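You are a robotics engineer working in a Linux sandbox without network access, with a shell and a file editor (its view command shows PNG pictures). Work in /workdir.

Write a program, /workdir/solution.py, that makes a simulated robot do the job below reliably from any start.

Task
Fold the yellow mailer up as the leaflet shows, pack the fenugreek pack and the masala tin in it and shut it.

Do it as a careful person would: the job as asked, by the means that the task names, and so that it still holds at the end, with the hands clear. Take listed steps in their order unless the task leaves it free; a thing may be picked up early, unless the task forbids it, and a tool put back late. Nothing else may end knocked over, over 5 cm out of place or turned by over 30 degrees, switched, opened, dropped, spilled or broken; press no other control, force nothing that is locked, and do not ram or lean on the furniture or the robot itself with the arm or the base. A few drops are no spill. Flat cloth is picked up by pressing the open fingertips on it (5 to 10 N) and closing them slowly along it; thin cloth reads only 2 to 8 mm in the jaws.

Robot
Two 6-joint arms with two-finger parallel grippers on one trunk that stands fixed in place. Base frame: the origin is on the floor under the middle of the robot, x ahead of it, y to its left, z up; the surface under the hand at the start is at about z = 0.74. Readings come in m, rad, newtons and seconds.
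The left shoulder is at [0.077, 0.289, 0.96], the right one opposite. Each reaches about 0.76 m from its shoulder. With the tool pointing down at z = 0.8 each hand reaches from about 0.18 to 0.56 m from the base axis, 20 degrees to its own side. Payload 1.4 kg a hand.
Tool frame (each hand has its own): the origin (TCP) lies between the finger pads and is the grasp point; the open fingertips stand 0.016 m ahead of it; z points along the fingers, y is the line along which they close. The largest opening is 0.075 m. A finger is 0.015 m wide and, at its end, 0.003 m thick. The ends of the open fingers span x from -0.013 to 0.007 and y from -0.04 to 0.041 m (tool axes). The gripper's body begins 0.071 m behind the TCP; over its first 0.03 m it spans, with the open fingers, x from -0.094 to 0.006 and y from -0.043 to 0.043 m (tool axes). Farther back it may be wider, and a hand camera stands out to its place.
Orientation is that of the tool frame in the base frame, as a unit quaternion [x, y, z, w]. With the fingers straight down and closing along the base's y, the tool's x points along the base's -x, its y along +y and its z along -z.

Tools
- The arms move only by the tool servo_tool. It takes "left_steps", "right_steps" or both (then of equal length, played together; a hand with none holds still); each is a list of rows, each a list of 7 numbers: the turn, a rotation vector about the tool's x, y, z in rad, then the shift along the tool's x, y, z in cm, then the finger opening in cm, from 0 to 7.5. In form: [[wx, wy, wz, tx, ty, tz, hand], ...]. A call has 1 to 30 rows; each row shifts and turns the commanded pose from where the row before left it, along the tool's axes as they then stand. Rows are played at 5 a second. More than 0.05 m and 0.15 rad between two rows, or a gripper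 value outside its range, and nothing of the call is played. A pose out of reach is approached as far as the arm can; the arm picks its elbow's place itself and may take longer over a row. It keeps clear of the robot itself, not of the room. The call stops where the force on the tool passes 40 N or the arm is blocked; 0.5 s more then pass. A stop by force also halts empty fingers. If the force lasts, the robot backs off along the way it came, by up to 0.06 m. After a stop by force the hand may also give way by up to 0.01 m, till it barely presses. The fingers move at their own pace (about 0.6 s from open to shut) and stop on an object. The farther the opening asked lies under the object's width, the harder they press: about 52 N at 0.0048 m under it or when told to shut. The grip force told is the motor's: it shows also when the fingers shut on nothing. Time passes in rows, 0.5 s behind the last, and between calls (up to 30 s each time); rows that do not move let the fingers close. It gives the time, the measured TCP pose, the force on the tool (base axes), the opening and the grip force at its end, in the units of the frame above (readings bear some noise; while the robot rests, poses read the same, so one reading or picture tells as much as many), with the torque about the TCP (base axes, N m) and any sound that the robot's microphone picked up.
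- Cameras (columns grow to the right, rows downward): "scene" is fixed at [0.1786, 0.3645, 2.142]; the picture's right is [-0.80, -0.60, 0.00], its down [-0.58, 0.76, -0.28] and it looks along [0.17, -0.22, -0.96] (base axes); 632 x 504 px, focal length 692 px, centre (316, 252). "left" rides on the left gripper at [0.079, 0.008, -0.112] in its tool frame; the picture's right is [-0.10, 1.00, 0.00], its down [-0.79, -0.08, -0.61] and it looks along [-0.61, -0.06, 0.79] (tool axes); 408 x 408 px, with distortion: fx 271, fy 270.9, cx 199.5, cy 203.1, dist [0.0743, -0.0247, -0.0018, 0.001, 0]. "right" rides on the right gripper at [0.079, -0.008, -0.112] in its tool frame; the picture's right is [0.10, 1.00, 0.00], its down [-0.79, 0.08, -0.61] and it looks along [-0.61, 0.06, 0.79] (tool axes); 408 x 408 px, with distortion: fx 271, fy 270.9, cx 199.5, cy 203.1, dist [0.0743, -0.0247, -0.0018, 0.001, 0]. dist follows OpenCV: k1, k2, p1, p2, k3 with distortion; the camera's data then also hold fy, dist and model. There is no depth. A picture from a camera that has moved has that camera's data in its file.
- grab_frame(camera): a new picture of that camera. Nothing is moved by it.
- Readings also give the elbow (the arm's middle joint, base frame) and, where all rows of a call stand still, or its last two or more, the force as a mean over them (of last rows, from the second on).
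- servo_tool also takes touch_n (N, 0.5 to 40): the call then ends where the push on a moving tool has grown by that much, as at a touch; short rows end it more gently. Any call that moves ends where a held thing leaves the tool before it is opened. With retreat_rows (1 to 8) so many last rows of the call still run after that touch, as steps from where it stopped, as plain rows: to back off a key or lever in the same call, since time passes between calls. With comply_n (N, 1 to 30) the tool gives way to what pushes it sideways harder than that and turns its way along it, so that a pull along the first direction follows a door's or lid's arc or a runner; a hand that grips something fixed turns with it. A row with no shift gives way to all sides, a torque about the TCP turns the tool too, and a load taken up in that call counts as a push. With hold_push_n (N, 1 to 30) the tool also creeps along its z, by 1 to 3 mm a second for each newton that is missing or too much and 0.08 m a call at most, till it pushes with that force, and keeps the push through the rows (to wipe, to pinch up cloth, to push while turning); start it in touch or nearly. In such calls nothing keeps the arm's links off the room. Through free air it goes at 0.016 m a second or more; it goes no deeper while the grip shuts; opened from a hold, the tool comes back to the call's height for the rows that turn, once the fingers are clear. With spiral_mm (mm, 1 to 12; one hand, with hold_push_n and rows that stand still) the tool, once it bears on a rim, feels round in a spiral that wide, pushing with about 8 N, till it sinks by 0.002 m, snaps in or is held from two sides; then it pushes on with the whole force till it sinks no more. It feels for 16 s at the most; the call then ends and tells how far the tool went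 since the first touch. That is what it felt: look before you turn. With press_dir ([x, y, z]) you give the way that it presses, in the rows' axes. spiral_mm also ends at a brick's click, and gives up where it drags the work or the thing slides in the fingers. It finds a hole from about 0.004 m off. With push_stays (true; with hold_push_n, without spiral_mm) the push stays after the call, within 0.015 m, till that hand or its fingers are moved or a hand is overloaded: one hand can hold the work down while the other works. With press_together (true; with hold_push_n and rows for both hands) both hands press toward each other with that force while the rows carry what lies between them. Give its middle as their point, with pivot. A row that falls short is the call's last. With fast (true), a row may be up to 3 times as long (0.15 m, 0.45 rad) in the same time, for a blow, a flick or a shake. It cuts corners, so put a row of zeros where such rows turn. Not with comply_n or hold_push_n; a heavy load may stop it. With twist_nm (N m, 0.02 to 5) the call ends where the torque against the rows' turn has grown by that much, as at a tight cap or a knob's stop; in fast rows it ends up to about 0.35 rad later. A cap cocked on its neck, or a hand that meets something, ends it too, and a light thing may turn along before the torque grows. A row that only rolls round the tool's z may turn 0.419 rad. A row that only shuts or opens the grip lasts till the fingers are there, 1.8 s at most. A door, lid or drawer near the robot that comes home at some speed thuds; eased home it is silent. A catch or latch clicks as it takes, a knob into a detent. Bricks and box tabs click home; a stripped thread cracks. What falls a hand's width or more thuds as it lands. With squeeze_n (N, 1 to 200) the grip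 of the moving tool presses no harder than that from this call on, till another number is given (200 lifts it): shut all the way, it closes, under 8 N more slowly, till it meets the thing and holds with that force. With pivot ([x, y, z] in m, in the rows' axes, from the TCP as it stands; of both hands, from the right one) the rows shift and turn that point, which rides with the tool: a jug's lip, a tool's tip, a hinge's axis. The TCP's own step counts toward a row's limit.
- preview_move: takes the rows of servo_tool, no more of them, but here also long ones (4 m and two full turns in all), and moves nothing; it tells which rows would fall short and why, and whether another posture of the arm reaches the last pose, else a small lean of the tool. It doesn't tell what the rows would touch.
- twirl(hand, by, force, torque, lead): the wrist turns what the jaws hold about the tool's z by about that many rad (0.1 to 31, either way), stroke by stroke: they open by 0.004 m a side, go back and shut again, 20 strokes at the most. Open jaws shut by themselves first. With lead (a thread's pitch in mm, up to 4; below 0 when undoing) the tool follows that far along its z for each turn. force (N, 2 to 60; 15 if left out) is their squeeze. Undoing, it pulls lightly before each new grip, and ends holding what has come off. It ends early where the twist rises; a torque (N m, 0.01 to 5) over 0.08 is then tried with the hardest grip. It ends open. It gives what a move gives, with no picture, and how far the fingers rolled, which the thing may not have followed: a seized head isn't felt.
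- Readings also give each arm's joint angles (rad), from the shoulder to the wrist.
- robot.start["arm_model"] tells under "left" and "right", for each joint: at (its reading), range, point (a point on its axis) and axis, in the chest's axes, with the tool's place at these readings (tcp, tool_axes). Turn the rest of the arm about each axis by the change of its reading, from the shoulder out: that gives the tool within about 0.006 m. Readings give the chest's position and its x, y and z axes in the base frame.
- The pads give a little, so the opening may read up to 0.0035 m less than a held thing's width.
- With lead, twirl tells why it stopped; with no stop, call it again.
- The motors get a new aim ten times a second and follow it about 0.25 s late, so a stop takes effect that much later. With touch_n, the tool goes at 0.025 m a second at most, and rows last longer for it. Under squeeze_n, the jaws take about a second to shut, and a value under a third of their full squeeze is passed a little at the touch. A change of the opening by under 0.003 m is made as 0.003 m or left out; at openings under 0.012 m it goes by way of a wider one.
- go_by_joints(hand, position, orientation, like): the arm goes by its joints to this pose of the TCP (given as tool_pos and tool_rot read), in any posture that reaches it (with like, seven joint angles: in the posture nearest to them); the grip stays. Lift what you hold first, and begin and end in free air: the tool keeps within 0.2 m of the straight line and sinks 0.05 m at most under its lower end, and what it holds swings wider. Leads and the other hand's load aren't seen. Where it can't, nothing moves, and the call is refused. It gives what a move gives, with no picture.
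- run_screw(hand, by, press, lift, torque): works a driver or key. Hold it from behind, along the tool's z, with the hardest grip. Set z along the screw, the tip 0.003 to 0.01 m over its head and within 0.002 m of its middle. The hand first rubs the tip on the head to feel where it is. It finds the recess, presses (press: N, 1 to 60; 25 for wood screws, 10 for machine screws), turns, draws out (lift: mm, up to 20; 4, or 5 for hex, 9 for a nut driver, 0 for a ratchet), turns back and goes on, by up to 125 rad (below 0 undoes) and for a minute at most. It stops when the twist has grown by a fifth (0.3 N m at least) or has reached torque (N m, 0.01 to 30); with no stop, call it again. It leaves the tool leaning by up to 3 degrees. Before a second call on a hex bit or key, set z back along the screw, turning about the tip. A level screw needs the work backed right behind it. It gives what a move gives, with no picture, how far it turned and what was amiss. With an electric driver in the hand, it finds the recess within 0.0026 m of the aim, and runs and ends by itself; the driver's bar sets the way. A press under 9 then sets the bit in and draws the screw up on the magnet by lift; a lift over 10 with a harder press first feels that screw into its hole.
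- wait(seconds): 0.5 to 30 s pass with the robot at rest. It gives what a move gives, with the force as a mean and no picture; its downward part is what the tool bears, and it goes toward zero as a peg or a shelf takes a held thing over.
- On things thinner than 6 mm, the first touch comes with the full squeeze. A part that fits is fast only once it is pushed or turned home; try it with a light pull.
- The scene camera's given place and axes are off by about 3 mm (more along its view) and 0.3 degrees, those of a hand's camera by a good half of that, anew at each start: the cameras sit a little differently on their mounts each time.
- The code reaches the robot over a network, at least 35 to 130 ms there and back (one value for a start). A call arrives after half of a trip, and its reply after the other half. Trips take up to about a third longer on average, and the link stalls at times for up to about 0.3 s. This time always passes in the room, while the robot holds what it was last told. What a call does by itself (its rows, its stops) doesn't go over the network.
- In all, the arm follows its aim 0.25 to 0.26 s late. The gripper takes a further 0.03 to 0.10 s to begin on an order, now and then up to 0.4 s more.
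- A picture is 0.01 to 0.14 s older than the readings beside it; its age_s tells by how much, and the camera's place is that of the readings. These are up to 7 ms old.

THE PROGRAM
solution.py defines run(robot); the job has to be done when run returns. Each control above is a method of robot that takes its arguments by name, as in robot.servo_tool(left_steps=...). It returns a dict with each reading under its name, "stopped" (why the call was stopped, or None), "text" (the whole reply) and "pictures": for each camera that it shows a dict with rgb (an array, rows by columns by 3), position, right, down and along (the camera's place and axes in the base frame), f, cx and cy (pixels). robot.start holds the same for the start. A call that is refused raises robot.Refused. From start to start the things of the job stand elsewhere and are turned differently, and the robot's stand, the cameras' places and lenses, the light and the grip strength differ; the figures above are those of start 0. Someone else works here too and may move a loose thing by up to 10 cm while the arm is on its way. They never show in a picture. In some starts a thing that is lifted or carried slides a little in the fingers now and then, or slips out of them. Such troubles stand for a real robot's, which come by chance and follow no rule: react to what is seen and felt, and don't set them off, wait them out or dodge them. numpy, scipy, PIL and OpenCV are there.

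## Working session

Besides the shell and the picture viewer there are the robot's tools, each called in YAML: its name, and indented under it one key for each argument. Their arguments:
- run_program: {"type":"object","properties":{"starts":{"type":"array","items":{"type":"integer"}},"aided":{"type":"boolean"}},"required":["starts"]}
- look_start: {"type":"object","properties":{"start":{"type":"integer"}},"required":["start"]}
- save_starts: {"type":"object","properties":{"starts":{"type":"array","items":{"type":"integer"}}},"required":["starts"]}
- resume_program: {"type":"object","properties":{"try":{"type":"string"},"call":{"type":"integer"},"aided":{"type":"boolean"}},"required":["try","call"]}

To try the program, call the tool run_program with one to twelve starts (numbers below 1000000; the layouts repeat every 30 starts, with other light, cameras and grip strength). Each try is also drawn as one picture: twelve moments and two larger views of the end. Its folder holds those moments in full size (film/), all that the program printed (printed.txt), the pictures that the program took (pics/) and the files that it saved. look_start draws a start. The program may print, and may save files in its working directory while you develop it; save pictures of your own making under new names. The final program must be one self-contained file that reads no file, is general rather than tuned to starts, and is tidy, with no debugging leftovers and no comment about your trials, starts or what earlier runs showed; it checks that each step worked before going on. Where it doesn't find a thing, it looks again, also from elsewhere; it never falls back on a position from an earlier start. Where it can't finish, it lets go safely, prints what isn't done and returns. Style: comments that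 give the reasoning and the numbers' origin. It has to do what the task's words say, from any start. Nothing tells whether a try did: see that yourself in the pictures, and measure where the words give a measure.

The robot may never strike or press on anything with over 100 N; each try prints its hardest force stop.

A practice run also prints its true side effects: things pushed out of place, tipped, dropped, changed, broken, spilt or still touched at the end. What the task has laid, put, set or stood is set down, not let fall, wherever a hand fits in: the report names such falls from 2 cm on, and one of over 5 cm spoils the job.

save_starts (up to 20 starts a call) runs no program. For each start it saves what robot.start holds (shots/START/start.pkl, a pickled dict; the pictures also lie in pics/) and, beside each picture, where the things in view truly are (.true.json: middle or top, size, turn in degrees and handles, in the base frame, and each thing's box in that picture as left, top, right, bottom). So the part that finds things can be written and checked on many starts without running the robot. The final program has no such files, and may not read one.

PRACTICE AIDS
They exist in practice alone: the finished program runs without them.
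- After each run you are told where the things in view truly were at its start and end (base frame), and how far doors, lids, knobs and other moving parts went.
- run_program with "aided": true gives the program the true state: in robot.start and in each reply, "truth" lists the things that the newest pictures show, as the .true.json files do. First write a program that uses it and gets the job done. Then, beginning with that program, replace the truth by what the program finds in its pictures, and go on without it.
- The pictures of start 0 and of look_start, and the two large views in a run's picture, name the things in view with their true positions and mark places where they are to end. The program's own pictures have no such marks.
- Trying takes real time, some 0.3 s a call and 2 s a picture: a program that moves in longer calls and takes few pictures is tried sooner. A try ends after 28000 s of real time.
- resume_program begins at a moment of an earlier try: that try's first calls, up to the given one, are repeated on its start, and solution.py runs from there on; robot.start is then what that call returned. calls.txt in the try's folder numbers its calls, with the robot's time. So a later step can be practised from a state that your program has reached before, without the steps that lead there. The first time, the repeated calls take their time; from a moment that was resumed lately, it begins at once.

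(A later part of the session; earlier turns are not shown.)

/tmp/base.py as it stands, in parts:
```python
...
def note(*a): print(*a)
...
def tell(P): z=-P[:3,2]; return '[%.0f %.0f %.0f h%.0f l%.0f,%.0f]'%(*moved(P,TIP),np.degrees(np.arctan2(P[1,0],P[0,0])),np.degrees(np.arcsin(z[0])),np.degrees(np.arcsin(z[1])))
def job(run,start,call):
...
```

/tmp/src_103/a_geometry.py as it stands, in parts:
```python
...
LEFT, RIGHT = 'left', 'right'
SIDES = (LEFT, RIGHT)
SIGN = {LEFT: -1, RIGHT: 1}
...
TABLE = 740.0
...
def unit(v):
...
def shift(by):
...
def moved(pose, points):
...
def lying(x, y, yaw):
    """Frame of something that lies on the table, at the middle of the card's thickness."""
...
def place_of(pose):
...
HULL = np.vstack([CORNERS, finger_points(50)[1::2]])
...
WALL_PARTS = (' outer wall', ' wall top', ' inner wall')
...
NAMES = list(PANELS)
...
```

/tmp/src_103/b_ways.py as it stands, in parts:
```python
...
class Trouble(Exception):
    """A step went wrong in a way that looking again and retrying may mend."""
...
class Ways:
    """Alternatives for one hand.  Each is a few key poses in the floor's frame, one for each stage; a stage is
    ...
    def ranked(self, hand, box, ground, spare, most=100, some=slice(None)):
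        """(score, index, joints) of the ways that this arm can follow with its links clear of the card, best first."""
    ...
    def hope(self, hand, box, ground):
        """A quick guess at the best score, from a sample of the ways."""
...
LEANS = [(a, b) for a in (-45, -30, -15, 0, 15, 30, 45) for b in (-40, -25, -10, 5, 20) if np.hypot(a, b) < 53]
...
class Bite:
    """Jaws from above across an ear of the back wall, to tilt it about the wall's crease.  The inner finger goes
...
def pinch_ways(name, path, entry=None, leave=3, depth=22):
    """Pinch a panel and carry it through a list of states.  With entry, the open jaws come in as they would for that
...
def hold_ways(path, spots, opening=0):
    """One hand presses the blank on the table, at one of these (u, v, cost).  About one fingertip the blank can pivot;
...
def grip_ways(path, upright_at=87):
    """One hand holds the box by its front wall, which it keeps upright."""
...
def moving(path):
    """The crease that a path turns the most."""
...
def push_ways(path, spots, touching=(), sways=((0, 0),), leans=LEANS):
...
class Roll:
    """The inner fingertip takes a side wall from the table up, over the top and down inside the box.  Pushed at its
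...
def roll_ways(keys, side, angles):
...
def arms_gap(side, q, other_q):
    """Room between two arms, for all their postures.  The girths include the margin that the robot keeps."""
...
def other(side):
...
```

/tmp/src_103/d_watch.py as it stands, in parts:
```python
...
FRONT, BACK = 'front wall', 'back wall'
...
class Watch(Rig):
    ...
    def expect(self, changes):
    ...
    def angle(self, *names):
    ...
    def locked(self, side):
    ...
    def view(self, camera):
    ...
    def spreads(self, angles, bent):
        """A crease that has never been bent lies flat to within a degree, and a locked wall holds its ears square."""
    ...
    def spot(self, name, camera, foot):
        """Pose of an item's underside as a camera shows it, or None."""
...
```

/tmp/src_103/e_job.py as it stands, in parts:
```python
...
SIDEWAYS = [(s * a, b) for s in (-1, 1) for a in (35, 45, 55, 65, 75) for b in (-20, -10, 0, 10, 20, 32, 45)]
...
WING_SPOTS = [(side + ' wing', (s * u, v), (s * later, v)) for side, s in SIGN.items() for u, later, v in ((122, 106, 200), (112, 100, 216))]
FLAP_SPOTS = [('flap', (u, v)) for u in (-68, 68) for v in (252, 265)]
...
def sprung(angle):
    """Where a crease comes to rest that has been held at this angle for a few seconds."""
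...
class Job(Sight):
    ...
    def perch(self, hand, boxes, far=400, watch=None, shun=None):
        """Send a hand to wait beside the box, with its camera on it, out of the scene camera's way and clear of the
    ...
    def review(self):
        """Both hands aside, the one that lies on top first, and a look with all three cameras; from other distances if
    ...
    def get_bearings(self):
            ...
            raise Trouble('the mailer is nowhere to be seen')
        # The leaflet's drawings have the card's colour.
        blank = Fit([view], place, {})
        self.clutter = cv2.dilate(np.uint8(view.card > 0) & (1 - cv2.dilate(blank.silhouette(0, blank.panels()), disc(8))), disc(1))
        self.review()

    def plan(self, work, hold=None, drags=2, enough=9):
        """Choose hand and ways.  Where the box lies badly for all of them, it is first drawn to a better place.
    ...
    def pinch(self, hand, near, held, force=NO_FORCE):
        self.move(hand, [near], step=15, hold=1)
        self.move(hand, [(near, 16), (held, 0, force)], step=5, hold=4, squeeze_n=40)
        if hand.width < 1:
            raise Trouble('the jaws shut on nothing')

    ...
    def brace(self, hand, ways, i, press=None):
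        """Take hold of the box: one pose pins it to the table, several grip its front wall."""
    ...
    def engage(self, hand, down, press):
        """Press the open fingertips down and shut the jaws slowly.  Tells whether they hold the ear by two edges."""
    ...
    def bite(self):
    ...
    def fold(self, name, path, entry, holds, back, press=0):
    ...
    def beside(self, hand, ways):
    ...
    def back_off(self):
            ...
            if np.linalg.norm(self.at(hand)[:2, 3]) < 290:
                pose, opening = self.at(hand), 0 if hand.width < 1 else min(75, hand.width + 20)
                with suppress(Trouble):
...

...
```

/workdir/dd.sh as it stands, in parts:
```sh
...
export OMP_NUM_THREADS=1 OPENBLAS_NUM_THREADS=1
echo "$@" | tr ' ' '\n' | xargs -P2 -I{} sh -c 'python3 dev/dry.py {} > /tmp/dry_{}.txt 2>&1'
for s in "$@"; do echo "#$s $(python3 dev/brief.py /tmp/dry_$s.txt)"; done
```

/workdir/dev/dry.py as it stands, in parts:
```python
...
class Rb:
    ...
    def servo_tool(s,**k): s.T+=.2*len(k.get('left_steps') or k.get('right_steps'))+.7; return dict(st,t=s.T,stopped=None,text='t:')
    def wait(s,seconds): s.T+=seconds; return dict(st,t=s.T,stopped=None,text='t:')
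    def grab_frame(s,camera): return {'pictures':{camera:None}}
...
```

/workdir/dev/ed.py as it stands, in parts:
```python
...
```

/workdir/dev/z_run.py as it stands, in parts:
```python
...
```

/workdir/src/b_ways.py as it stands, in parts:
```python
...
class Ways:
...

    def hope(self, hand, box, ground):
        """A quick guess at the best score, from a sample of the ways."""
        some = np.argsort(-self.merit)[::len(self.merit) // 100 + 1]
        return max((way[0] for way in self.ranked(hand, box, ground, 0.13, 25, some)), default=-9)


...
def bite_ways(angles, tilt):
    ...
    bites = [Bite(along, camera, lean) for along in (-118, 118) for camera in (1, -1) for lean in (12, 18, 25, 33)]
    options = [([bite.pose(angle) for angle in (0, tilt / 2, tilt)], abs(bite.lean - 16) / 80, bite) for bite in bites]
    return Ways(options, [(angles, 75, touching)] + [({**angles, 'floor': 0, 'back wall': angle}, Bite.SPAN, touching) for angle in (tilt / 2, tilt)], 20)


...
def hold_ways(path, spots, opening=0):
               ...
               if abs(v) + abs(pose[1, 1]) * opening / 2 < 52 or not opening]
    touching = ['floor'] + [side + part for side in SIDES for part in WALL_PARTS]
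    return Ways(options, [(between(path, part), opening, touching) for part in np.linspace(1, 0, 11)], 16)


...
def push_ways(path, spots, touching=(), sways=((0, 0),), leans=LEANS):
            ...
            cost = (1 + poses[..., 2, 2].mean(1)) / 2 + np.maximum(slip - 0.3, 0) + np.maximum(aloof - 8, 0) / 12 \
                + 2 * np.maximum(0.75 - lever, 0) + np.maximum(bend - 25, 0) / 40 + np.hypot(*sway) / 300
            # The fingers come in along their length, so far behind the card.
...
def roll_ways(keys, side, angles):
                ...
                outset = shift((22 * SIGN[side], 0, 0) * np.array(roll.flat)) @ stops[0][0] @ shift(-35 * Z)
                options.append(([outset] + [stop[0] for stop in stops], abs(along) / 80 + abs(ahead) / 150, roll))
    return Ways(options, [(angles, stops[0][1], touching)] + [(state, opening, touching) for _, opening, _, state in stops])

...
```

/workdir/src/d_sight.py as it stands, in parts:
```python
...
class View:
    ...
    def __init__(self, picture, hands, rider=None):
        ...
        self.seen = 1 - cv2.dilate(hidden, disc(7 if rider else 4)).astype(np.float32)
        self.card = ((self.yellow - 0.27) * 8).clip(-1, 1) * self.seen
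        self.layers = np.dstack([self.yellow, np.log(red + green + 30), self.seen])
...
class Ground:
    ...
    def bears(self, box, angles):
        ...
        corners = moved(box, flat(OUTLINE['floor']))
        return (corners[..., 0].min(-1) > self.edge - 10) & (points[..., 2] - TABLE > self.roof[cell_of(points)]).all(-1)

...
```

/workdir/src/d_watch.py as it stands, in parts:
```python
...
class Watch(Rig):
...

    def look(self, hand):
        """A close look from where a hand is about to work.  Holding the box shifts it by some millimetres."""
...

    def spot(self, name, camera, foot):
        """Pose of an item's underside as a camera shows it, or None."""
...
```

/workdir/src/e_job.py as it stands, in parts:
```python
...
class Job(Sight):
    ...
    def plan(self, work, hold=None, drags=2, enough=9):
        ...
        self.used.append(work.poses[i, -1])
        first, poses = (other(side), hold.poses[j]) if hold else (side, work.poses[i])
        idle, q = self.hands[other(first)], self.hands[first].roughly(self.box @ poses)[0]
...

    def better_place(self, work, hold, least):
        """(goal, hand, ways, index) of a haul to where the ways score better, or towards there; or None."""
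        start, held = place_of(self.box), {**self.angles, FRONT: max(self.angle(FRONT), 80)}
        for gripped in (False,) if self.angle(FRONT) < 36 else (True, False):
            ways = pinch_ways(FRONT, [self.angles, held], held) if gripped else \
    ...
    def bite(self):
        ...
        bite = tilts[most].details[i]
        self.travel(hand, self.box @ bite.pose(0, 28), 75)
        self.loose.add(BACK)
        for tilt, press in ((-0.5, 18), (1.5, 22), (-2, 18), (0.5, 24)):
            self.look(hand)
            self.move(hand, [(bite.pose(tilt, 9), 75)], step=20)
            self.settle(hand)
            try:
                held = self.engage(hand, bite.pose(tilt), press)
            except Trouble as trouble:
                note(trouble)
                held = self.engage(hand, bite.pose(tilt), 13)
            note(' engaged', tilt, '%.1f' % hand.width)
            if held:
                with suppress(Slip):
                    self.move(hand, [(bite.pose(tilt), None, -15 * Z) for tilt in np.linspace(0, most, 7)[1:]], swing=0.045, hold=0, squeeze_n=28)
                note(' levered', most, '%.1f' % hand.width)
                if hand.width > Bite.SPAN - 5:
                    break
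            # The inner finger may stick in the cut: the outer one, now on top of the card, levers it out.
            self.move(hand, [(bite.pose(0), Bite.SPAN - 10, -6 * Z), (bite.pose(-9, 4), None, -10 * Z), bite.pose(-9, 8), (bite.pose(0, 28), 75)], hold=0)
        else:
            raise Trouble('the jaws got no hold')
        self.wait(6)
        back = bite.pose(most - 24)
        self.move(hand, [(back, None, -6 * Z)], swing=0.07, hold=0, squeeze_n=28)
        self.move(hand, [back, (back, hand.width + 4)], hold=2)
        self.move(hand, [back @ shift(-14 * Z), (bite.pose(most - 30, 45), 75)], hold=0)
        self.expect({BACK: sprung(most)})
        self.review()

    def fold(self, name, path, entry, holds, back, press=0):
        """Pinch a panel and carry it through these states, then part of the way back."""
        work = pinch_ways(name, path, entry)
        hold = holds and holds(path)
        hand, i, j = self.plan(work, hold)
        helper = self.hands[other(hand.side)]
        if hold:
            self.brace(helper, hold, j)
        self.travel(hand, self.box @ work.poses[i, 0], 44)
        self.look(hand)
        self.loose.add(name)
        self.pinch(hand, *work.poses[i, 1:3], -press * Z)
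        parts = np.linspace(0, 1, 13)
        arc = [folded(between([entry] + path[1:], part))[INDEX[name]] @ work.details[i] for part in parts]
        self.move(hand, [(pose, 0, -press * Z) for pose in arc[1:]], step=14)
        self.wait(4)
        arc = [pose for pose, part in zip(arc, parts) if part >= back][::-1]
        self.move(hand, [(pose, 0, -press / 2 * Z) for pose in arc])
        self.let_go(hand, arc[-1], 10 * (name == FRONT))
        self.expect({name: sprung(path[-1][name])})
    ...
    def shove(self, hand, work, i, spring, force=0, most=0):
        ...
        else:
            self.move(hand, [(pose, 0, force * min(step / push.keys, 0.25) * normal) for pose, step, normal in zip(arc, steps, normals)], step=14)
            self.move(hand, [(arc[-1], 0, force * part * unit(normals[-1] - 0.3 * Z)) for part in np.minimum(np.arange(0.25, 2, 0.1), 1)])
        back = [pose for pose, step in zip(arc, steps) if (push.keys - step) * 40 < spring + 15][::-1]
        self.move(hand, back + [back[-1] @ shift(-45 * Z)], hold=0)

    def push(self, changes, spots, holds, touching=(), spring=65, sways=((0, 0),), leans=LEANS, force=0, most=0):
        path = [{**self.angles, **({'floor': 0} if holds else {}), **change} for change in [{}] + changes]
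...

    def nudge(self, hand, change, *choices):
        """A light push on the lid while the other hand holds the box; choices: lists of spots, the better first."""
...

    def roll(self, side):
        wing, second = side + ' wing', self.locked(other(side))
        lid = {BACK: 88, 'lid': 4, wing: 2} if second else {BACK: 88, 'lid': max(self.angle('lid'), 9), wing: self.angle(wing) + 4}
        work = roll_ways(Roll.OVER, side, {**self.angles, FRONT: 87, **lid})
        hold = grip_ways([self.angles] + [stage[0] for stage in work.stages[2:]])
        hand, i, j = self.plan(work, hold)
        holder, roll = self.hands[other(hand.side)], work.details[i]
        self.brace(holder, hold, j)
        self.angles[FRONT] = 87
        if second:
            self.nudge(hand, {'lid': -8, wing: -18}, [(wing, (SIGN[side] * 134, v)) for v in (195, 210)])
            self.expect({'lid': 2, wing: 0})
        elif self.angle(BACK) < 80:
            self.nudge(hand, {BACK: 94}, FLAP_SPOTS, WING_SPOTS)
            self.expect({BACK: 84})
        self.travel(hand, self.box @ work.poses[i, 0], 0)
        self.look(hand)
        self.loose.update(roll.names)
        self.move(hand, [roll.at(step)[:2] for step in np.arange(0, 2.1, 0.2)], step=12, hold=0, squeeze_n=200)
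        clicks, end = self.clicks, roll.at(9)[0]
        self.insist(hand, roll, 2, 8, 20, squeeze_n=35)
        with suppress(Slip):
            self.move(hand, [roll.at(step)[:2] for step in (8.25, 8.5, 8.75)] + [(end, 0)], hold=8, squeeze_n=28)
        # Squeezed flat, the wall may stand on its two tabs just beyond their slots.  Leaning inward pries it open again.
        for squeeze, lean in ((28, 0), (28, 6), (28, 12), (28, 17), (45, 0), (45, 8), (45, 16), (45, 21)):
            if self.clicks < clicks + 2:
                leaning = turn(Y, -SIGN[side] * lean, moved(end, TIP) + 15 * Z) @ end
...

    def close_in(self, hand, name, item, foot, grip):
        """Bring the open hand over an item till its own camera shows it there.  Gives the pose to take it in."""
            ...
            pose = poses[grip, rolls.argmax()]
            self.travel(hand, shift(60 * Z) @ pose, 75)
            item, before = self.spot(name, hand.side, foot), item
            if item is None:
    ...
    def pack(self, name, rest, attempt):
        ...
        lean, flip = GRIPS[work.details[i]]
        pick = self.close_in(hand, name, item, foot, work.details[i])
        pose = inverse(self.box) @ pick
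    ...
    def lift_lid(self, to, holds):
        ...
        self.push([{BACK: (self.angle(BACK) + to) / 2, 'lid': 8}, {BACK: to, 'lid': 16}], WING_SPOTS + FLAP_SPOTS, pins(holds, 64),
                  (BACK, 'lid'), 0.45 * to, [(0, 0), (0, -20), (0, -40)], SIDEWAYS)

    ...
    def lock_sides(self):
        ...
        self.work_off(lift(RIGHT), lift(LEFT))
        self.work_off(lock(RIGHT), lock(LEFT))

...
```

```bash
cd /workdir; cat > /tmp/e2.py <<'EOF'
exec(open('dev/ed.py').read())
sub(D,"(self.yellow - 0.27) * 8","(self.yellow - 0.31) * 8")
between(W,"    def look(self, hand):","    def spot(self",'''    def track(self, view, spreads, *searches):
        """The box as it is thought to be, drawn onto the edges in one picture with wider and wider searches; or None."""
        for reaches in searches:
            with suppress(Trouble):
                fit = Fit([view], place_of(self.box), self.angles).trust(spreads + self.spreads(self.angles, 4)).refine(reaches)
                if fit.quality() > 0.47:
                    self.box = lying(*fit.x[:3])
                    return fit

    def look(self, hand):
        """A look before a hand goes to work.  The fixed camera tells where the box is now, since holding it may shift it
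        by a centimetre and someone may have moved it; then the hand's own camera tells where the hand is."""
        scene = self.view('scene')
        found = self.track(scene, [6, 6, 2.5], (6, 4, 3, 2, 2), (14, 10, 6, 4, 3, 2, 2))
        if not found:
            fit = Fit([scene], place_of(self.box), self.angles)
            outline, card = fit.silhouette(0, fit.panels()), scene.card > 0
            if (card > cv2.dilate(outline, disc(6))).sum() > 0.1 * card.sum() + 150:
                raise Trouble('the box has moved')
        fit = self.track(self.view(hand.side), [1.5, 1.5, 0.7] if found else [3, 3, 1.2],
                         (24, 16, 10, 6, 4, 3, 2, 2), (60, 45, 30, 20, 14, 10, 6, 4, 3, 2))
        if fit:
            hand.learn(*fit.found_error(0))
        return fit

''')
sub(W,"def track(self, view","def follow(self, view"); sub(W,"self.track(","self.follow(",0)
between(E,"        # The leaflet's drawings have the card's colour.","        self.review()\n\n    def plan","""        # The leaflet's drawings, the wooden board and some cloths come close to the card's colour.
        blank = Fit([view], place, {})
        clutter = np.uint8(view.yellow > 0.2) & (1 - cv2.dilate(blank.silhouette(0, blank.panels()), disc(8)))
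        self.clutter = cv2.dilate(cv2.morphologyEx(clutter, cv2.MORPH_CLOSE, disc(18)), disc(2))
""")
sub(E,"        if hand.width < 1:\n            raise Trouble('the jaws shut on nothing')","        if hand.width < 1.6:\n            raise Trouble('the jaws shut on nothing')")
sub(E,"0 if hand.width < 1 else","0 if hand.width < 1.6 else")
sub(E,"""        self.move(hand, [near], step=15, hold=1)
        self.move(hand, [(near, 16)""","""        self.move(hand, [near], step=15, hold=1)
        self.settle(hand, 3)
        self.move(hand, [(near, 16)""")
EOF
python3 /tmp/e2.py
cat > /tmp/stray3.py <<'EOF'
exec(open('/tmp/base.py').read())
out=[]
for s in map(int,sys.argv[1:]):
    L=logs(103,s); g=job(103,s,20); S=[l for l in L if len(l)>=9 and l[1]=='scene']
    if len(S)<3: continue
    v=mkview(S[1]); sc,place=find_blank(v); blank=Fit([v],place,{})
    clutter = np.uint8(v.yellow > 0.2) & (1 - cv2.dilate(blank.silhouette(0, blank.panels()), disc(8))); clutter=cv2.dilate(cv2.morphologyEx(clutter, cv2.MORPH_CLOSE, disc(18)), disc(2)); o=[]
    for l in S[3::2]:
        if l[4].get('floor',0)>0: continue
        v=mkview(l); v.card*=1-clutter; g.angles=ang={n:l[4].get(n,l[8][n]) for n in NAMES}; pl=place_of(shift(g.off)@l[5]); r=[]
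        for d in ((0,0,0),(8,-6,2),(0,25,0),(-25,0,0),(35,-35,0),(-70,60,10)):
            g.box=lying(*pl+d); f=g.follow(v,[6, 6, 2.5], (6, 4, 3, 2, 2), (14, 10, 6, 4, 3, 2, 2))
            m=Fit([v],pl+d,ang); m=m.silhouette(0,m.panels()); c=v.card>0
            r.append((0 if np.linalg.norm((f.x[:3]-pl)[:2])<6 else 1) if f else 2 if (c>cv2.dilate(m,disc(6))).sum()>.1*c.sum()+150 else 3)
        o.append(r)
    a=np.array(o); print(s,clutter.mean().round(2),[np.bincount(a[:,k],minlength=4).tolist() for k in range(6)])
EOF
echo "ok wrong alarm silent"; python3 /tmp/stray3.py 54 55 56 57 58 59 & python3 /tmp/stray3.py 60 61 73 74 78; wait
```

```text
ok wrong alarm silent
60 0.07 [[19, 0, 0, 0], [19, 0, 0, 0], [14, 5, 0, 0], [18, 1, 0, 0], [6, 3, 9, 1], [0, 0, 19, 0]]
61 0.12 [[15, 0, 0, 0], [15, 0, 0, 0], [12, 3, 0, 0], [13, 1, 1, 0], [0, 0, 15, 0], [0, 0, 15, 0]]
73 0.1 [[9, 0, 0, 0], [9, 0, 0, 0], [9, 0, 0, 0], [9, 0, 0, 0], [9, 0, 0, 0], [0, 0, 9, 0]]
74 0.09 [[34, 0, 0, 0], [33, 1, 0, 0], [15, 19, 0, 0], [23, 11, 0, 0], [7, 2, 25, 0], [0, 0, 34, 0]]
78 0.07 [[26, 0, 0, 0], [26, 0, 0, 0], [10, 16, 0, 0], [23, 3, 0, 0], [1, 7, 16, 2], [0, 0, 26, 0]]
54 0.09 [[28, 0, 0, 0], [27, 1, 0, 0], [20, 8, 0, 0], [16, 12, 0, 0], [0, 9, 18, 1], [0, 0, 28, 0]]
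55 0.08 [[19, 0, 0, 0], [19, 0, 0, 0], [10, 9, 0, 0], [19, 0, 0, 0], [0, 0, 18, 1], [0, 0, 19, 0]]
56 0.08 [[19, 0, 0, 0], [19, 0, 0, 0], [14, 5, 0, 0], [16, 3, 0, 0], [0, 0, 19, 0], [0, 0, 19, 0]]
57 0.06 [[20, 0, 0, 0], [20, 0, 0, 0], [12, 8, 0, 0], [15, 5, 0, 0], [7, 5, 6, 2], [0, 0, 20, 0]]
58 0.1 [[20, 0, 0, 0], [20, 0, 0, 0], [12, 8, 0, 0], [19, 1, 0, 0], [1, 1, 18, 0], [0, 0, 20, 0]]
59 0.1 [[10, 0, 0, 0], [10, 0, 0, 0], [10, 0, 0, 0], [10, 0, 0, 0], [0, 1, 0, 9], [0, 0, 10, 0]]
```

```bash
cd /workdir; cat > /tmp/e3.py <<'EOF'
exec(open('dev/ed.py').read())
between(W,"        for reaches in searches:","    def look(self, hand):",'''        fits = []
        for reaches in searches:
            with suppress(Trouble):
                fits.append(Fit([view], place_of(self.box), self.angles).trust(spreads + self.spreads(self.angles, 4)).refine(reaches))
                if fits[-1].quality() > 0.75:
                    break
        best = max(fits, key=Fit.quality, default=None)
        if best and best.quality() > 0.47:
            self.box = lying(*best.x[:3])
            return best

''')
sub(W,"[6, 6, 2.5], (6, 4, 3, 2, 2), (14, 10, 6, 4, 3, 2, 2))","[8, 8, 3], (6, 4, 3, 2, 2), (20, 16, 12, 9, 6, 4, 3, 2, 2))")
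EOF
python3 /tmp/e3.py; sed -i 's/\[6, 6, 2.5\], (6, 4, 3, 2, 2), (14, 10, 6, 4, 3, 2, 2)/[8, 8, 3], (6, 4, 3, 2, 2), (20, 16, 12, 9, 6, 4, 3, 2, 2)/' /tmp/stray3.py
echo "ok wrong alarm silent"; python3 /tmp/stray3.py 54 55 56 57 58 59 & python3 /tmp/stray3.py 60 61 73 74 78; wait
```

```text
ok wrong alarm silent
60 0.07 [[19, 0, 0, 0], [19, 0, 0, 0], [19, 0, 0, 0], [19, 0, 0, 0], [19, 0, 0, 0], [0, 0, 19, 0]]
61 0.12 [[15, 0, 0, 0], [15, 0, 0, 0], [15, 0, 0, 0], [15, 0, 0, 0], [4, 0, 11, 0], [0, 0, 15, 0]]
73 0.1 [[9, 0, 0, 0], [9, 0, 0, 0], [9, 0, 0, 0], [9, 0, 0, 0], [9, 0, 0, 0], [0, 0, 9, 0]]
74 0.09 [[33, 1, 0, 0], [32, 2, 0, 0], [33, 1, 0, 0], [31, 3, 0, 0], [20, 3, 11, 0], [0, 0, 34, 0]]
78 0.07 [[26, 0, 0, 0], [26, 0, 0, 0], [26, 0, 0, 0], [26, 0, 0, 0], [26, 0, 0, 0], [0, 0, 26, 0]]
54 0.09 [[28, 0, 0, 0], [27, 1, 0, 0], [28, 0, 0, 0], [28, 0, 0, 0], [23, 1, 4, 0], [0, 0, 28, 0]]
55 0.08 [[19, 0, 0, 0], [19, 0, 0, 0], [19, 0, 0, 0], [19, 0, 0, 0], [13, 0, 5, 1], [0, 0, 19, 0]]
56 0.08 [[19, 0, 0, 0], [19, 0, 0, 0], [19, 0, 0, 0], [19, 0, 0, 0], [12, 0, 7, 0], [0, 0, 19, 0]]
57 0.06 [[20, 0, 0, 0], [20, 0, 0, 0], [20, 0, 0, 0], [19, 1, 0, 0], [19, 1, 0, 0], [0, 1, 19, 0]]
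58 0.1 [[20, 0, 0, 0], [20, 0, 0, 0], [20, 0, 0, 0], [20, 0, 0, 0], [10, 2, 8, 0], [0, 0, 20, 0]]
59 0.1 [[10, 0, 0, 0], [10, 0, 0, 0], [10, 0, 0, 0], [10, 0, 0, 0], [10, 0, 0, 0], [0, 0, 10, 0]]
```

```bash
cd /workdir; cat > /tmp/e4.py <<'EOF'
exec(open('dev/ed.py').read())
between(W,"        scene = self.view('scene')\n        found","        fit = self.follow(self.view(hand.side)",'''        scene, before = self.view('scene'), self.box[:3, 3]
        found = self.follow(scene, [8, 8, 3], (6, 4, 3, 2, 2), (20, 16, 12, 9, 6, 4, 3, 2, 2))
        fit, card = Fit([scene], place_of(self.box), self.angles), scene.card > 0
        astray = (card > cv2.dilate(fit.silhouette(0, fit.panels()), disc(6))).sum() > 0.1 * card.sum() + 150
        if np.linalg.norm(self.box[:3, 3] - before) > 35 if found else astray:
            raise Trouble('the box has moved')
''')
# make way
between(E,"        first, poses = (other(side), hold.poses[j])","    def better_place",'''        if hold:
            self.make_way(self.hands[other(side)], self.box @ hold.poses[j], 35)
        else:
            self.make_way(self.hands[side], self.box @ work.poses[i])
        return self.hands[side], i, j

    def make_way(self, hand, poses, gap=50):
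        """Send the other arm aside if it is near to where a hand's arm will be in any of these poses."""
        idle, q = self.hands[other(hand.side)], hand.roughly(poses)[0]
        if arms_gap(hand.side, q, idle.q).min() < gap:
            self.perch(idle, [self.box], shun=q)

''')
sub(E,"def close_in(self, hand, name, item, foot, grip):","def close_in(self, hand, name, item, foot, grip, later):")
sub(E,"""            self.travel(hand, shift(60 * Z) @ pose, 75)
            item, before""","""            self.make_way(hand, np.array([shift(60 * Z) @ pose, pose, *later]))
            self.travel(hand, shift(60 * Z) @ pose, 75)
            item, before""")
sub(E,"self.close_in(hand, name, item, foot, work.details[i])","self.close_in(hand, name, item, foot, work.details[i], self.box @ work.poses[i])")
# bite
between(E,"        self.travel(hand, self.box @ bite.pose(0, 28), 75)\n","    def fold(self",'''        for tilt, press in ((-0.5, 18), (1.5, 22), (-2, 18), (0.5, 24)):
            self.travel(hand, self.box @ bite.pose(0, 28), 75)
            self.look(hand)
            self.loose.add(BACK)
            self.move(hand, [(bite.pose(tilt, 9), 75)], step=20)
            self.settle(hand)
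            try:
                held = self.engage(hand, bite.pose(tilt), press)
            except Trouble as trouble:
                note(trouble)
                held = self.engage(hand, bite.pose(tilt), 13)
            note(' engaged', tilt, '%.1f' % hand.width)
            if held:
                with suppress(Slip):
                    self.move(hand, [(bite.pose(tilt), None, -15 * Z) for tilt in np.linspace(0, most, 7)[1:]], swing=0.045, hold=0, squeeze_n=28)
                note(' levered', most, '%.1f' % hand.width)
                if hand.width > Bite.SPAN - 5:
                    break
            self.unhook(hand, bite)
        else:
            raise Trouble('the jaws got no hold')
        self.wait(6)
        self.move(hand, [(bite.pose(most), hand.width + 5, -6 * Z)], hold=4)
        self.move(hand, [(bite.pose(most), Bite.SPAN - 10, -6 * Z)], hold=3, squeeze_n=10)
        self.expect({BACK: sprung(most)})
        self.unhook(hand, bite)
        self.review()

    def unhook(self, hand, bite):
        """The inner finger may stick in the cut: the outer one, set on top of the ear, levers it out."""
        with suppress(Slip):
            self.move(hand, [(bite.pose(0), Bite.SPAN - 10, -6 * Z), (bite.pose(-9, 4), None, -10 * Z)], swing=0.07, hold=1)
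        self.move(hand, [bite.pose(-9, 8), (bite.pose(0, 28), 75)], hold=0)

''')
sub(B,"""for angle in (0, tilt / 2, tilt)], abs(bite.lean - 16) / 80, bite) for bite in bites]
    return Ways(options, [(angles, 75, touching)] + [""","""for angle in (0, -9, tilt / 2, tilt)], abs(bite.lean - 16) / 80, bite) for bite in bites]
    return Ways(options, [(angles, 75, touching)] * 2 + [""")
sub(E,"""            ways = pinch_ways(FRONT, [self.angles, held], held) if gripped else \\
                hold_ways([self.angles] * 2, [(u, 95 * (self.angle('floor') > 8), abs(u) / 250) for u in (-50, 0, 50)])
""","""            ways = pinch_ways(FRONT, [self.angles, held], held) if gripped else \\
                hold_ways([self.angles] * 2, [(u, v, abs(u) / 250 + abs(v - 45) / 300) for u in (-50, 0, 50) for v in grounded])
""")
sub(E,"""        for gripped in (False,) if""","""        grounded = (95, 160) if self.angle('floor') > 8 else (0,) if self.angle(BACK) > 8 else (0, 95, 160)
        for gripped in (False,) if""")
sub(B,"""    touching = ['floor'] + [side + part for side in SIDES for part in WALL_PARTS]
""","""    touching = ['floor'] + [side + part for side in SIDES for part in WALL_PARTS] + ['back wall', 'lid'] * (spots[-1][1] > 62)
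""")
sub(D,"""        return (corners[..., 0].min(-1) > self.edge - 10) & (points[..., 2] - TABLE > self.roof[cell_of(points)]).all(-1)""",
"""        clear = (points[..., 2] - TABLE > self.roof[cell_of(points)]) & (points[..., 0] > 168)
        return (corners[..., 0].min(-1) > self.edge - 10) & clear.all(-1)""")
# crease_back
between(E,"            self.move(hand, [(pose, 0, force * min(step / push.keys, 0.25)","        back = [pose for pose, step in zip(arc, steps)",'''            forces = force * unit(normals - 0.7 * Z)
            self.move(hand, [(pose, 0, min(2 * step / push.keys, 1) * 0.35 * full) for pose, step, full in zip(arc, steps, forces)], step=14)
            self.move(hand, [(arc[-1], 0, part * forces[-1]) for part in np.minimum(np.arange(0.35, 2, 0.1), 1)])
''')
sub(E,"""        with suppress(Trouble):
            self.work_off(('back wall not up', lambda: angle(BACK) < 83, lambda _: self.crease_back(), 2))
""","""        for least, tries in ((83, 2), (81, 3)):
            with suppress(Trouble):
                self.work_off(('back wall not up', lambda: angle(BACK) < least, lambda _: self.crease_back(), tries))
""")
# early lift
sub(E,"leans=LEANS, force=0, most=0):","leans=LEANS, force=0, most=0, enough=9):")
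sub(E,"""        hand, i, j = self.plan(work, hold)
        holder = self.hands[other(hand.side)]
        if hold:
            self.brace(holder, hold, j)
        self.shove""","""        hand, i, j = self.plan(work, hold, enough=enough)
        holder = self.hands[other(hand.side)]
        if hold:
            self.brace(holder, hold, j)
        self.shove""")
sub(E,"(BACK, 'lid'), 0.45 * to, [(0, 0), (0, -20), (0, -40)], SIDEWAYS)","(BACK, 'lid'), 0.45 * to, [(0, 0), (0, -20), (0, -40)], SIDEWAYS, enough=9 if to > 90 else -1)")
sub(B,"""+ np.maximum(bend - 25, 0) / 40 + np.hypot(*sway) / 300""","""+ np.maximum(bend - 25, 0) / 40 + np.hypot(*sway) / 300 \\
                + 0.35 * (name.endswith('wing') and name != moving(path))""")
# roll
sub(B,"abs(along) / 80 + abs(ahead) / 150, roll))","abs(along) / 80 + abs(ahead) / 150\n                                + 0.5 * (keys is Roll.OVER and along < -8), roll))")
between(E,"    def nudge(self, hand","        self.loose.update(roll.names)\n",'''    def roll(self, side):
        wing, second, held = side + ' wing', self.locked(other(side)), {**self.angles, FRONT: 87}
        lid = {BACK: 88, 'lid': 4, wing: 2} if second else {BACK: 88, 'lid': max(self.angle('lid'), 9), wing: self.angle(wing) + 4}
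        work = roll_ways(Roll.OVER, side, {**held, **lid})
        hold = grip_ways([self.angles] + [stage[0] for stage in work.stages[2:]])
        if second:
            change, rest, spots = {'lid': -8, wing: -18}, {'lid': 2, wing: 0}, [(wing, (SIGN[side] * 134, v)) for v in (195, 210)]
        else:
            change, rest, spots = {BACK: 94}, {BACK: 84}, (FLAP_SPOTS + WING_SPOTS) * (self.angle(BACK) < 80)
        if spots:
            nudges = push_ways([held, {**held, **change}], spots, (BACK, 'lid'), leans=SIDEWAYS + LEANS[::2])
            work.barred = lambda arm, box: np.full(len(work.poses), nudges.hope(self.hands[arm], box, self.ground, 0.08) == -9)
        hand, i, j = self.plan(work, hold)
        holder, roll = self.hands[other(hand.side)], work.details[i]
        self.brace(holder, hold, j)
        self.angles[FRONT] = 87
        if spots:
            k = self.beside(hand, nudges)
            note('nudge', nudges.details[k].spot, self.tell(nudges.poses[k, 1]))
            self.shove(hand, nudges, k, 20, most=3)
            self.expect(rest)
        self.travel(hand, self.box @ work.poses[i, 0], 0)
        self.look(hand)
        self.move(hand, [work.poses[i, 0]], hold=1)
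        self.settle(hand, 2.5)
''')
sub(B,"def hope(self, hand, box, ground):","def hope(self, hand, box, ground, spare=0.13):"); sub(B,"self.ranked(hand, box, ground, 0.13, 25, some)","self.ranked(hand, box, ground, spare, 25, some)")
sub(E,"        self.work_off(lock(RIGHT), lock(LEFT))","""        # A bent wing is in the hand's way, and can be pushed straight only once the other wall holds the back wall.
        self.work_off(*map(lock, sorted(SIDES, key=lambda side: max(self.angle(side + ' wing'), 4) + 2 * (side == LEFT))))""")
sub('dev/dry.py',"    def wait(s,","    def go_by_joints(s,**k): return dict(st,t=s.T,stopped=None,text='t:')\n    def wait(s,")
EOF
python3 /tmp/e4.py; sh dv.sh; cat dd.sh; grep -n "engaged\|levered\|^-- \|wait" runs/103_start57/out.txt | head -20;  grep -n "engaged\|levered\|^-- \|wait" runs/103_start61/out.txt | head; grep -n "engaged\|levered\|^-- \|wait" runs/103_start62/out.txt | head
```

```text
cd /workdir; cat src/a_*.py src/b_*.py src/c_*.py src/d_*.py dev/d_aid.py src/e_*.py dev/z_run.py dev/x.py > solution.py
export OMP_NUM_THREADS=1 OPENBLAS_NUM_THREADS=1
echo "$@" | tr ' ' '\n' | xargs -P2 -I{} sh -c 'python3 dev/dry.py {} > /tmp/dry_{}.txt 2>&1'
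for s in "$@"; do echo "#$s $(python3 dev/brief.py /tmp/dry_$s.txt)"; done
2:-- back wall not lifted 0
6: engaged -0.5 50.0
8: engaged 1.5 49.2
10: engaged -2 49.6
11: engaged 0.5 55.0
13: levered 62 54.8
18:-- front wall not lifted 0
19:-- tip 23
25:-- front wall not lifted 1
26:-- tip 23
32:-- front wall not lifted 2
33:-- tip 23
40:-- front wall not lifted 3
41:-- tip 23
47:-- front wall not lifted 4
48:-- raise_front 140 24
53:-- front wall not lifted 5
54:-- tip 23
59:-- front wall not lifted 6
60:-- raise_front 140 24
2:-- back wall not lifted 0
5: engaged -0.5 55.2
8: levered 62 46.6
11: engaged 1.5 54.8
13: levered 62 54.8
18:-- front wall not lifted 0
19:-- raise_front 120 24
27:-- front wall not up 0
28:-- raise_front 140
37:-- lid in the way 0
2:-- back wall not lifted 0
6: engaged -0.5 49.7
7: engaged 1.5 49.0
9: engaged -2 50.8
11: engaged 0.5 55.1
13: levered 62 54.9
18:-- front wall not lifted 0
19:-- raise_front 100 40
23:-- front wall not lifted 1
24:-- raise_front 100 40
```

```bash
cd /workdir; sed -n 2,17p runs/103_start57/out.txt; sed -n 2,17p runs/103_start61/out.txt; sed -n 2,17p runs/103_start62/out.txt; cat > /tmp/e5.py <<'EOF'
exec(open('dev/ed.py').read())
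between(XX,"def resumed(g):",None,'''def resumed(g):
    note(back(g,103)); g.verbose=True; g.loud=True
    g.work_off(('back wall not lifted', lambda: g.angle(BACK) < 15, lambda _: g.bite(), 2))
''')
EOF
python3 /tmp/e5.py; sh dv.sh; (sh dd.sh 14 25 > /tmp/dd.txt 2>&1 &); ls runs/103_start57/st | sort -n | head -8
```

```text
-- back wall not lifted 0
plan 1.86 left room 40 [-118 91 12 h176 l-12,-21]
plan 1.72 left room 17 [118 88 17 h174 l-12,-30]
12 look l [-8.8  6.8  7.6] q69 of 114
 engaged -0.5 50.0
25 settle [[2,0,0],[2,1,3],[2,1,3],[-3,-3,-7],[2,2,3],[-1,-2,-1]]
 engaged 1.5 49.2
33 settle [[2,1,-1],[-1,-1,-3],[-1,-1,0]]
 engaged -2 49.6
 engaged 0.5 55.0
43 l 115 71 27 F -1 -4 16 w55 B(-6 -1 -0) BW=62 RBE=-5
 levered 62 54.8
45 l 116 86 23 F -0 -1 7 w55 B(-6 3 -1) BW=39 ROW=-2 RBE=-3
46 l 118 93 33 F -1 0 0 w59 B(-3 9 -2) tilt5 BW=31 ROW=-7
47 l 123 94 62 F -0 0 -2 w75 tilt7 B=7
53 == t=97 [284.5 333.7 -27.5] q79 B=0 BW=25 RBE=-1 
-- back wall not lifted 0
plan 1.98 left room 38 [-118 91 12 h173 l-18,-20]
plan 1.95 left room 17 [118 88 17 h174 l-12,-30]
 engaged -0.5 55.2
17 !! ['stopped in row 15 (left hand): the held thing left the tool; the commanded pose is now the measured one']
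17 l 116 82 16 F -1 -3 4 w47 B(1 -10 4) tilt3 BW=3
 levered 62 46.6
19 look l [-4.2 -3.6 -1.7] q51 of 112
22 settle [[1,2,2],[1,2,2],[1,1,2]]
 engaged 1.5 54.8
26 l 112 68 28 F -2 -5 18 w55 B(-7 -8 0) BW=66 ROW=-2 RBE=-6 RWT=2
 levered 62 54.8
28 l 114 84 21 F -1 -0 6 w55 B(-5 -3 0) BW=42
29 l 119 91 31 F -1 -1 -0 w59 B(-1 4 -1) tilt2 BW=33 ROW=-6
30 l 121 93 60 F 1 -0 -2 w75 B(6 -7 0) tilt7 B=7
35 == t=74 [349.5 333.2 -45.9] q89 tilt22 B=22 BW=24 ROW=0 RWT=-0 L=-2 
-- back wall not lifted 0
plan 1.95 left room 40 [-118 91 12 h4 l12,-21]
plan 1.35 left room 17 [-118 88 17 h6 l12,-30]
14 settle [[-1,3,1],[-1,3,1],[0,1,1]]
 engaged -0.5 49.7
 engaged 1.5 49.0
26 look l [ 2.9 -8.6  1. ] q71 of 111
 engaged -2 50.8
35 settle [[-4,1,0],[-2,1,3],[0,0,1]]
 engaged 0.5 55.1
39 l -118 69 27 F -0 -4 16 w55 BW=63 LBE=-6
 levered 62 54.9
41 l -120 90 24 F 0 -1 5 w55 B(-1 7 -1) BW=39 LBE=-3
42 l -121 96 31 F -1 -1 -1 w59 B(-4 11 -1) tilt2 BW=30 LOW=-5
43 l -125 99 70 F -1 -0 -1 w75 B(-9 7 0) tilt8 B=8
47 == t=95 [256.2 446.6 175.5] q76 tilt8 BW=22 LOW=-0 LBE=-1 !B~18/8
ground.pkl
2.pkl
3.pkl
5.pkl
6.pkl
9.pkl
10.pkl
11.pkl
```

```bash
cd /workdir; for s in 57 61 62; do ls runs/103_start$s/st | sort -n | head -42 | tr '\n' ' '; echo; done; sed -n 30,40p runs/103_start57/calls.txt | cut -c1-80;  sed -n 28,36p runs/103_start62/calls.txt | cut -c1-80
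```

```text
ground.pkl 2.pkl 3.pkl 5.pkl 6.pkl 9.pkl 10.pkl 11.pkl 12.pkl 13.pkl 15.pkl 16.pkl 17.pkl 18.pkl 19.pkl 20.pkl 26.pkl 27.pkl 28.pkl 29.pkl 30.pkl 31.pkl 34.pkl 35.pkl 36.pkl 37.pkl 38.pkl 39.pkl 40.pkl 41.pkl 42.pkl 43.pkl 44.pkl 45.pkl 46.pkl 47.pkl 48.pkl 50.pkl 53.pkl 54.pkl 55.pkl 56.pkl 
ground.pkl 2.pkl 3.pkl 5.pkl 6.pkl 9.pkl 10.pkl 11.pkl 12.pkl 13.pkl 14.pkl 15.pkl 16.pkl 17.pkl 18.pkl 19.pkl 20.pkl 23.pkl 24.pkl 25.pkl 26.pkl 27.pkl 28.pkl 29.pkl 30.pkl 31.pkl 32.pkl 35.pkl 36.pkl 37.pkl 38.pkl 39.pkl 40.pkl 41.pkl 42.pkl 43.pkl 44.pkl 45.pkl 46.pkl 49.pkl 50.pkl 51.pkl 
ground.pkl 2.pkl 3.pkl 5.pkl 6.pkl 9.pkl 10.pkl 11.pkl 12.pkl 15.pkl 16.pkl 17.pkl 18.pkl 19.pkl 20.pkl 22.pkl 23.pkl 24.pkl 25.pkl 26.pkl 27.pkl 28.pkl 29.pkl 30.pkl 31.pkl 32.pkl 33.pkl 36.pkl 37.pkl 38.pkl 39.pkl 40.pkl 41.pkl 42.pkl 43.pkl 44.pkl 47.pkl 48.pkl 49.pkl 50.pkl 51.pkl 52.pkl 
30 46.4 s grab_frame
31 48.1 s servo_tool
32 49.1 s servo_tool
33 50.1 s servo_tool
34 51.5 s servo_tool
35 52.8 s servo_tool
36 55.8 s servo_tool
37 58.0 s servo_tool
38 58.1 s grab_frame
39 59.8 s servo_tool
40 61.2 s servo_tool
28 45.9 s servo_tool
29 47.1 s servo_tool
30 50.1 s servo_tool
31 52.1 s servo_tool
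32 52.2 s grab_frame
33 53.9 s servo_tool
34 54.9 s servo_tool
35 55.9 s servo_tool
36 57.1 s servo_tool
```

```bash
cd /workdir; cat > /tmp/e5.py <<'EOF'
exec(open('dev/ed.py').read())
between(XX,"def resumed(g):",None,'''def resumed(g):
    note(back(g,103)); g.verbose=True; g.loud=True; self=g; hand=g.hands[LEFT]; most=62; g.fine=0
    bite=min([Bite(along, camera, lean) for along in (-118, 118) for camera in (1, -1) for lean in (12, 18, 25, 33)],key=lambda b:np.linalg.norm(moved(g.box@b.pose(62),HULL)-moved(hand.placed(hand.goal)[0],HULL)))
    self.wait(6)
    self.move(hand, [(bite.pose(most), hand.width + 5, -6 * Z)], hold=4)
    self.move(hand, [(bite.pose(most), Bite.SPAN - 10, -6 * Z)], hold=3, squeeze_n=10)
    self.expect({BACK: sprung(most)})
    self.unhook(hand, bite)
    self.review()
''')
EOF
python3 /tmp/e5.py; sleep 100; cat /tmp/dd.txt; sh dv.sh
```

```text
(no output)
```

resume_program:
  try: "103_start57"
  call: 43
  aided: true

```text
start 57: the program ran to its end; ended at 98 s after 10 calls; force stops 0; side effects: none; picture: runs/106_start57/film.png
truly, at the start (base frame, m): yellow mailer middle [0.373, 0.172, 0.741], turned -74.0 degrees; fenugreek pack middle [0.38, -0.267, 0.758], turned -132.0 degrees; yellow mailer inside top [0.377, 0.174, 0.743], turned -74.0 degrees; masala tin middle [0.31, -0.205, 0.758], turned -132.0 degrees; yellow mailer front wall middle [0.284, 0.146, 0.741], turned to 0.0 degrees (shut 90.0, open 0.0); yellow mailer left outer wall middle [0.336, 0.302, 0.741], turned to 0.0 degrees (shut 90.0, open 0.0); yellow mailer back wall middle [0.463, 0.199, 0.741], turned to -0.0 degrees (shut 90.0, open 0.0); yellow mailer left front ear middle [0.25, 0.269, 0.741], turned to -0.0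 degrees (shut 90.0, open 0.0); yellow mailer left wall top middle [0.326, 0.336, 0.741], turned to 0.0 degrees (shut 90.0, open 0.0); yellow mailer left back ear middle [0.426, 0.32, 0.741], turned to 0.0 degrees (shut 90.0, open 0.0); yellow mailer right outer wall middle [0.411, 0.043, 0.741], turned to 0.0 degrees (shut 90.0, open 0.0); yellow mailer right front ear middle [0.321, 0.024, 0.741], turned to -0.0 degrees (shut 90.0, open 0.0); yellow mailer left inner wall middle [0.316, 0.368, 0.741], turned to 0.0 degrees (shut 90.0, open 0.0); yellow mailer right back ear middle [0.497, 0.076, 0.741], turned to 0.0 degrees (shut 90.0, open 0.0); yellow mailer right wall top middle [0.421, 0.009, 0.741], turned to 0.0 degrees (shut 90.0, open 0.0); yellow mailer lid middle [0.551, 0.224, 0.741], turned to -0.0 degrees (shut 90.0, open 0.0)
truly, at the end (base frame, m): yellow mailer middle [0.384, 0.177, 0.767], turned -74.0 degrees; fenugreek pack middle [0.38, -0.267, 0.758], turned -132.0 degrees; yellow mailer inside top [0.388, 0.178, 0.767], turned -74.0 degrees; masala tin middle [0.31, -0.205, 0.758], turned -132.0 degrees; yellow mailer left front ear middle [0.268, 0.275, 0.804], turned to 0.5 degrees (shut 90.0, open 0.0); yellow mailer left inner wall middle [0.327, 0.373, 0.768], turned to -0.0 degrees (shut 90.0, open 0.0); yellow mailer right front ear middle [0.339, 0.031, 0.804], turned to 0.0 degrees (shut 90.0, open 0.0); yellow mailer left wall top middle [0.337, 0.34, 0.768], turned to -0.0 degrees (shut 90.0, open 0.0); yellow mailer left outer wall middle [0.346, 0.306, 0.767], turned to 0.8 degrees (shut 90.0, open 0.0); yellow mailer right wall top middle [0.432, 0.014, 0.768], turned to 1.0 degrees (shut 90.0, open 0.0); yellow mailer front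 wall middle [0.303, 0.153, 0.804], turned to 0.0 degrees (shut 90.0, open 0.0); yellow mailer right outer wall middle [0.422, 0.047, 0.767], turned to 0.9 degrees (shut 90.0, open 0.0); yellow mailer right inner wall middle [0.442, -0.019, 0.769], turned to 0.4 degrees (shut 90.0, open 0.0); yellow mailer left back ear middle [0.431, 0.323, 0.742], turned to 0.0 degrees (shut 90.0, open 0.0); yellow mailer right back ear middle [0.503, 0.078, 0.742], turned to -0.0 degrees (shut 90.0, open 0.0); bamboo board middle [0.345, -0.236, 0.744], turned -132.0 degrees
truly, parts that move: yellow mailer front wall turns from 90 (shut) to 0 (open) degrees: 0 at the start, 0 to 0 on the way, 0 at the end; yellow mailer left outer wall turns from 90 (shut) to 0 (open) degrees: 0 at the start, 0 to 0.8 on the way, 0.8 at the end; yellow mailer back wall turns from 90 (shut) to 0 (open) degrees: -0 at the start, -0 to 62.6 on the way, 23.6 at the end; yellow mailer left front ear turns from 90 (shut) to 0 (open) degrees: -0 at the start, -0 to 0.5 on the way, 0.5 at the end; yellow mailer left wall top turns from 90 (shut) to 0 (open) degrees: 0 at the start, 0 to 0 on the way, -0 at the end; yellow mailer left back ear turns from 90 (shut) to 0 (open) degrees: 0 at the start, 0 to 0 on the way, 0 at the end; yellow mailer right outer wall turns from 90 (shut) to 0 (open) degrees: 0 at the start, -0.8 to 0.9 on the way, 0.9 at the end; yellow mailer right front ear turns from 90 (shut) to 0 (open) degrees: -0 at the start, -0 to -0 on the way, 0 at the end
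```

resume_program:
  try: "103_start61"
  call: 26
  aided: true

```text
start 61: the program ran to its end; ended at 77 s after 9 calls; force stops 0; side effects: none; picture: runs/107_start61/film.png
truly, at the start (base frame, m): yellow mailer middle [0.367, 0.189, 0.741], turned -80.0 degrees; fenugreek pack middle [0.497, -0.226, 0.758], turned 131.0 degrees; yellow mailer inside top [0.371, 0.19, 0.743], turned -80.0 degrees; masala tin middle [0.567, -0.164, 0.758], turned 131.0 degrees; yellow mailer front wall middle [0.276, 0.172, 0.741], turned to 0.0 degrees (shut 90.0, open 0.0); yellow mailer back wall middle [0.459, 0.206, 0.741], turned to -0.0 degrees (shut 90.0, open 0.0); yellow mailer left outer wall middle [0.343, 0.322, 0.741], turned to 0.0 degrees (shut 90.0, open 0.0); yellow mailer right outer wall middle [0.391, 0.056, 0.741], turned to 0.0 degrees (shut 90.0, open 0.0); yellow mailer left front ear middle [0.254, 0.298, 0.741], turned to -0.0 degrees (shut 90.0, open 0.0); yellow mailer right front ear middle [0.3, 0.047, 0.741], turned to -0.0 degrees (shut 90.0, open 0.0); yellow mailer left back ear middle [0.435, 0.331, 0.741], turned to 0.0 degrees (shut 90.0, open 0.0); yellow mailer left wall top middle [0.337, 0.356, 0.741], turned to 0.0 degrees (shut 90.0, open 0.0); yellow mailer right back ear middle [0.48, 0.08, 0.741], turned to 0.0 degrees (shut 90.0, open 0.0); yellow mailer right wall top middle [0.398, 0.022, 0.741], turned to 0.0 degrees (shut 90.0, open 0.0); yellow mailer left inner wall middle [0.331, 0.39, 0.741], turned to 0.0 degrees (shut 90.0, open 0.0); yellow mailer lid middle [0.549, 0.222, 0.741], turned to -0.0 degrees (shut 90.0, open 0.0)
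truly, at the end (base frame, m): yellow mailer middle [0.373, 0.19, 0.77], turned -77.0 degrees; fenugreek pack middle [0.497, -0.226, 0.758], turned 131.0 degrees; yellow mailer inside top [0.377, 0.191, 0.769], turned -77.0 degrees; masala tin middle [0.567, -0.164, 0.758], turned 131.0 degrees; yellow mailer left front ear middle [0.265, 0.295, 0.812], turned to 0.9 degrees (shut 90.0, open 0.0); yellow mailer left wall top middle [0.335, 0.355, 0.771], turned to 0.0 degrees (shut 90.0, open 0.0); yellow mailer left inner wall middle [0.328, 0.389, 0.771], turned to 0.0 degrees (shut 90.0, open 0.0); yellow mailer left outer wall middle [0.343, 0.321, 0.77], turned to 0.8 degrees (shut 90.0, open 0.0); yellow mailer right inner wall middle [0.42, -0.009, 0.772], turned to 0.9 degrees (shut 90.0, open 0.0); yellow mailer right front ear middle [0.322, 0.047, 0.812], turned to 0.0 degrees (shut 90.0, open 0.0); yellow mailer right wall top middle [0.412, 0.024, 0.77], turned to 1.2 degrees (shut 90.0, open 0.0); yellow mailer left back ear middle [0.427, 0.333, 0.742], turned to 0.0 degrees (shut 90.0, open 0.0); yellow mailer front wall middle [0.293, 0.171, 0.812], turned to 0.1 degrees (shut 90.0, open 0.0); yellow mailer right outer wall middle [0.404, 0.058, 0.77], turned to 0.4 degrees (shut 90.0, open 0.0); bamboo board middle [0.532, -0.195, 0.744], turned 131.0 degrees; yellow mailer left lid wing middle [0.521, 0.343, 0.742], turned to 0.0 degrees (shut 90.0, open 0.0)
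truly, parts that move: yellow mailer front wall turns from 90 (shut) to 0 (open) degrees: 0 at the start, 0 to 0.1 on the way, 0.1 at the end; yellow mailer back wall turns from 90 (shut) to 0 (open) degrees: -0 at the start, -0 to 66.3 on the way, 26.8 at the end; yellow mailer left outer wall turns from 90 (shut) to 0 (open) degrees: 0 at the start, 0 to 0.9 on the way, 0.8 at the end; yellow mailer right outer wall turns from 90 (shut) to 0 (open) degrees: 0 at the start, -2.1 to 0.7 on the way, 0.4 at the end; yellow mailer left front ear turns from 90 (shut) to 0 (open) degrees: -0 at the start, -0 to 0.9 on the way, 0.9 at the end; yellow mailer right front ear turns from 90 (shut) to 0 (open) degrees: -0 at the start, -0 to -0 on the way, 0 at the end; yellow mailer left back ear turns from 90 (shut) to 0 (open) degrees: 0 at the start, 0 to 0 on the way, 0 at the end; yellow mailer left wall top turns from 90 (shut) to 0 (open) degrees: 0 at the start, 0 to 0 on the way, 0 at the end
```

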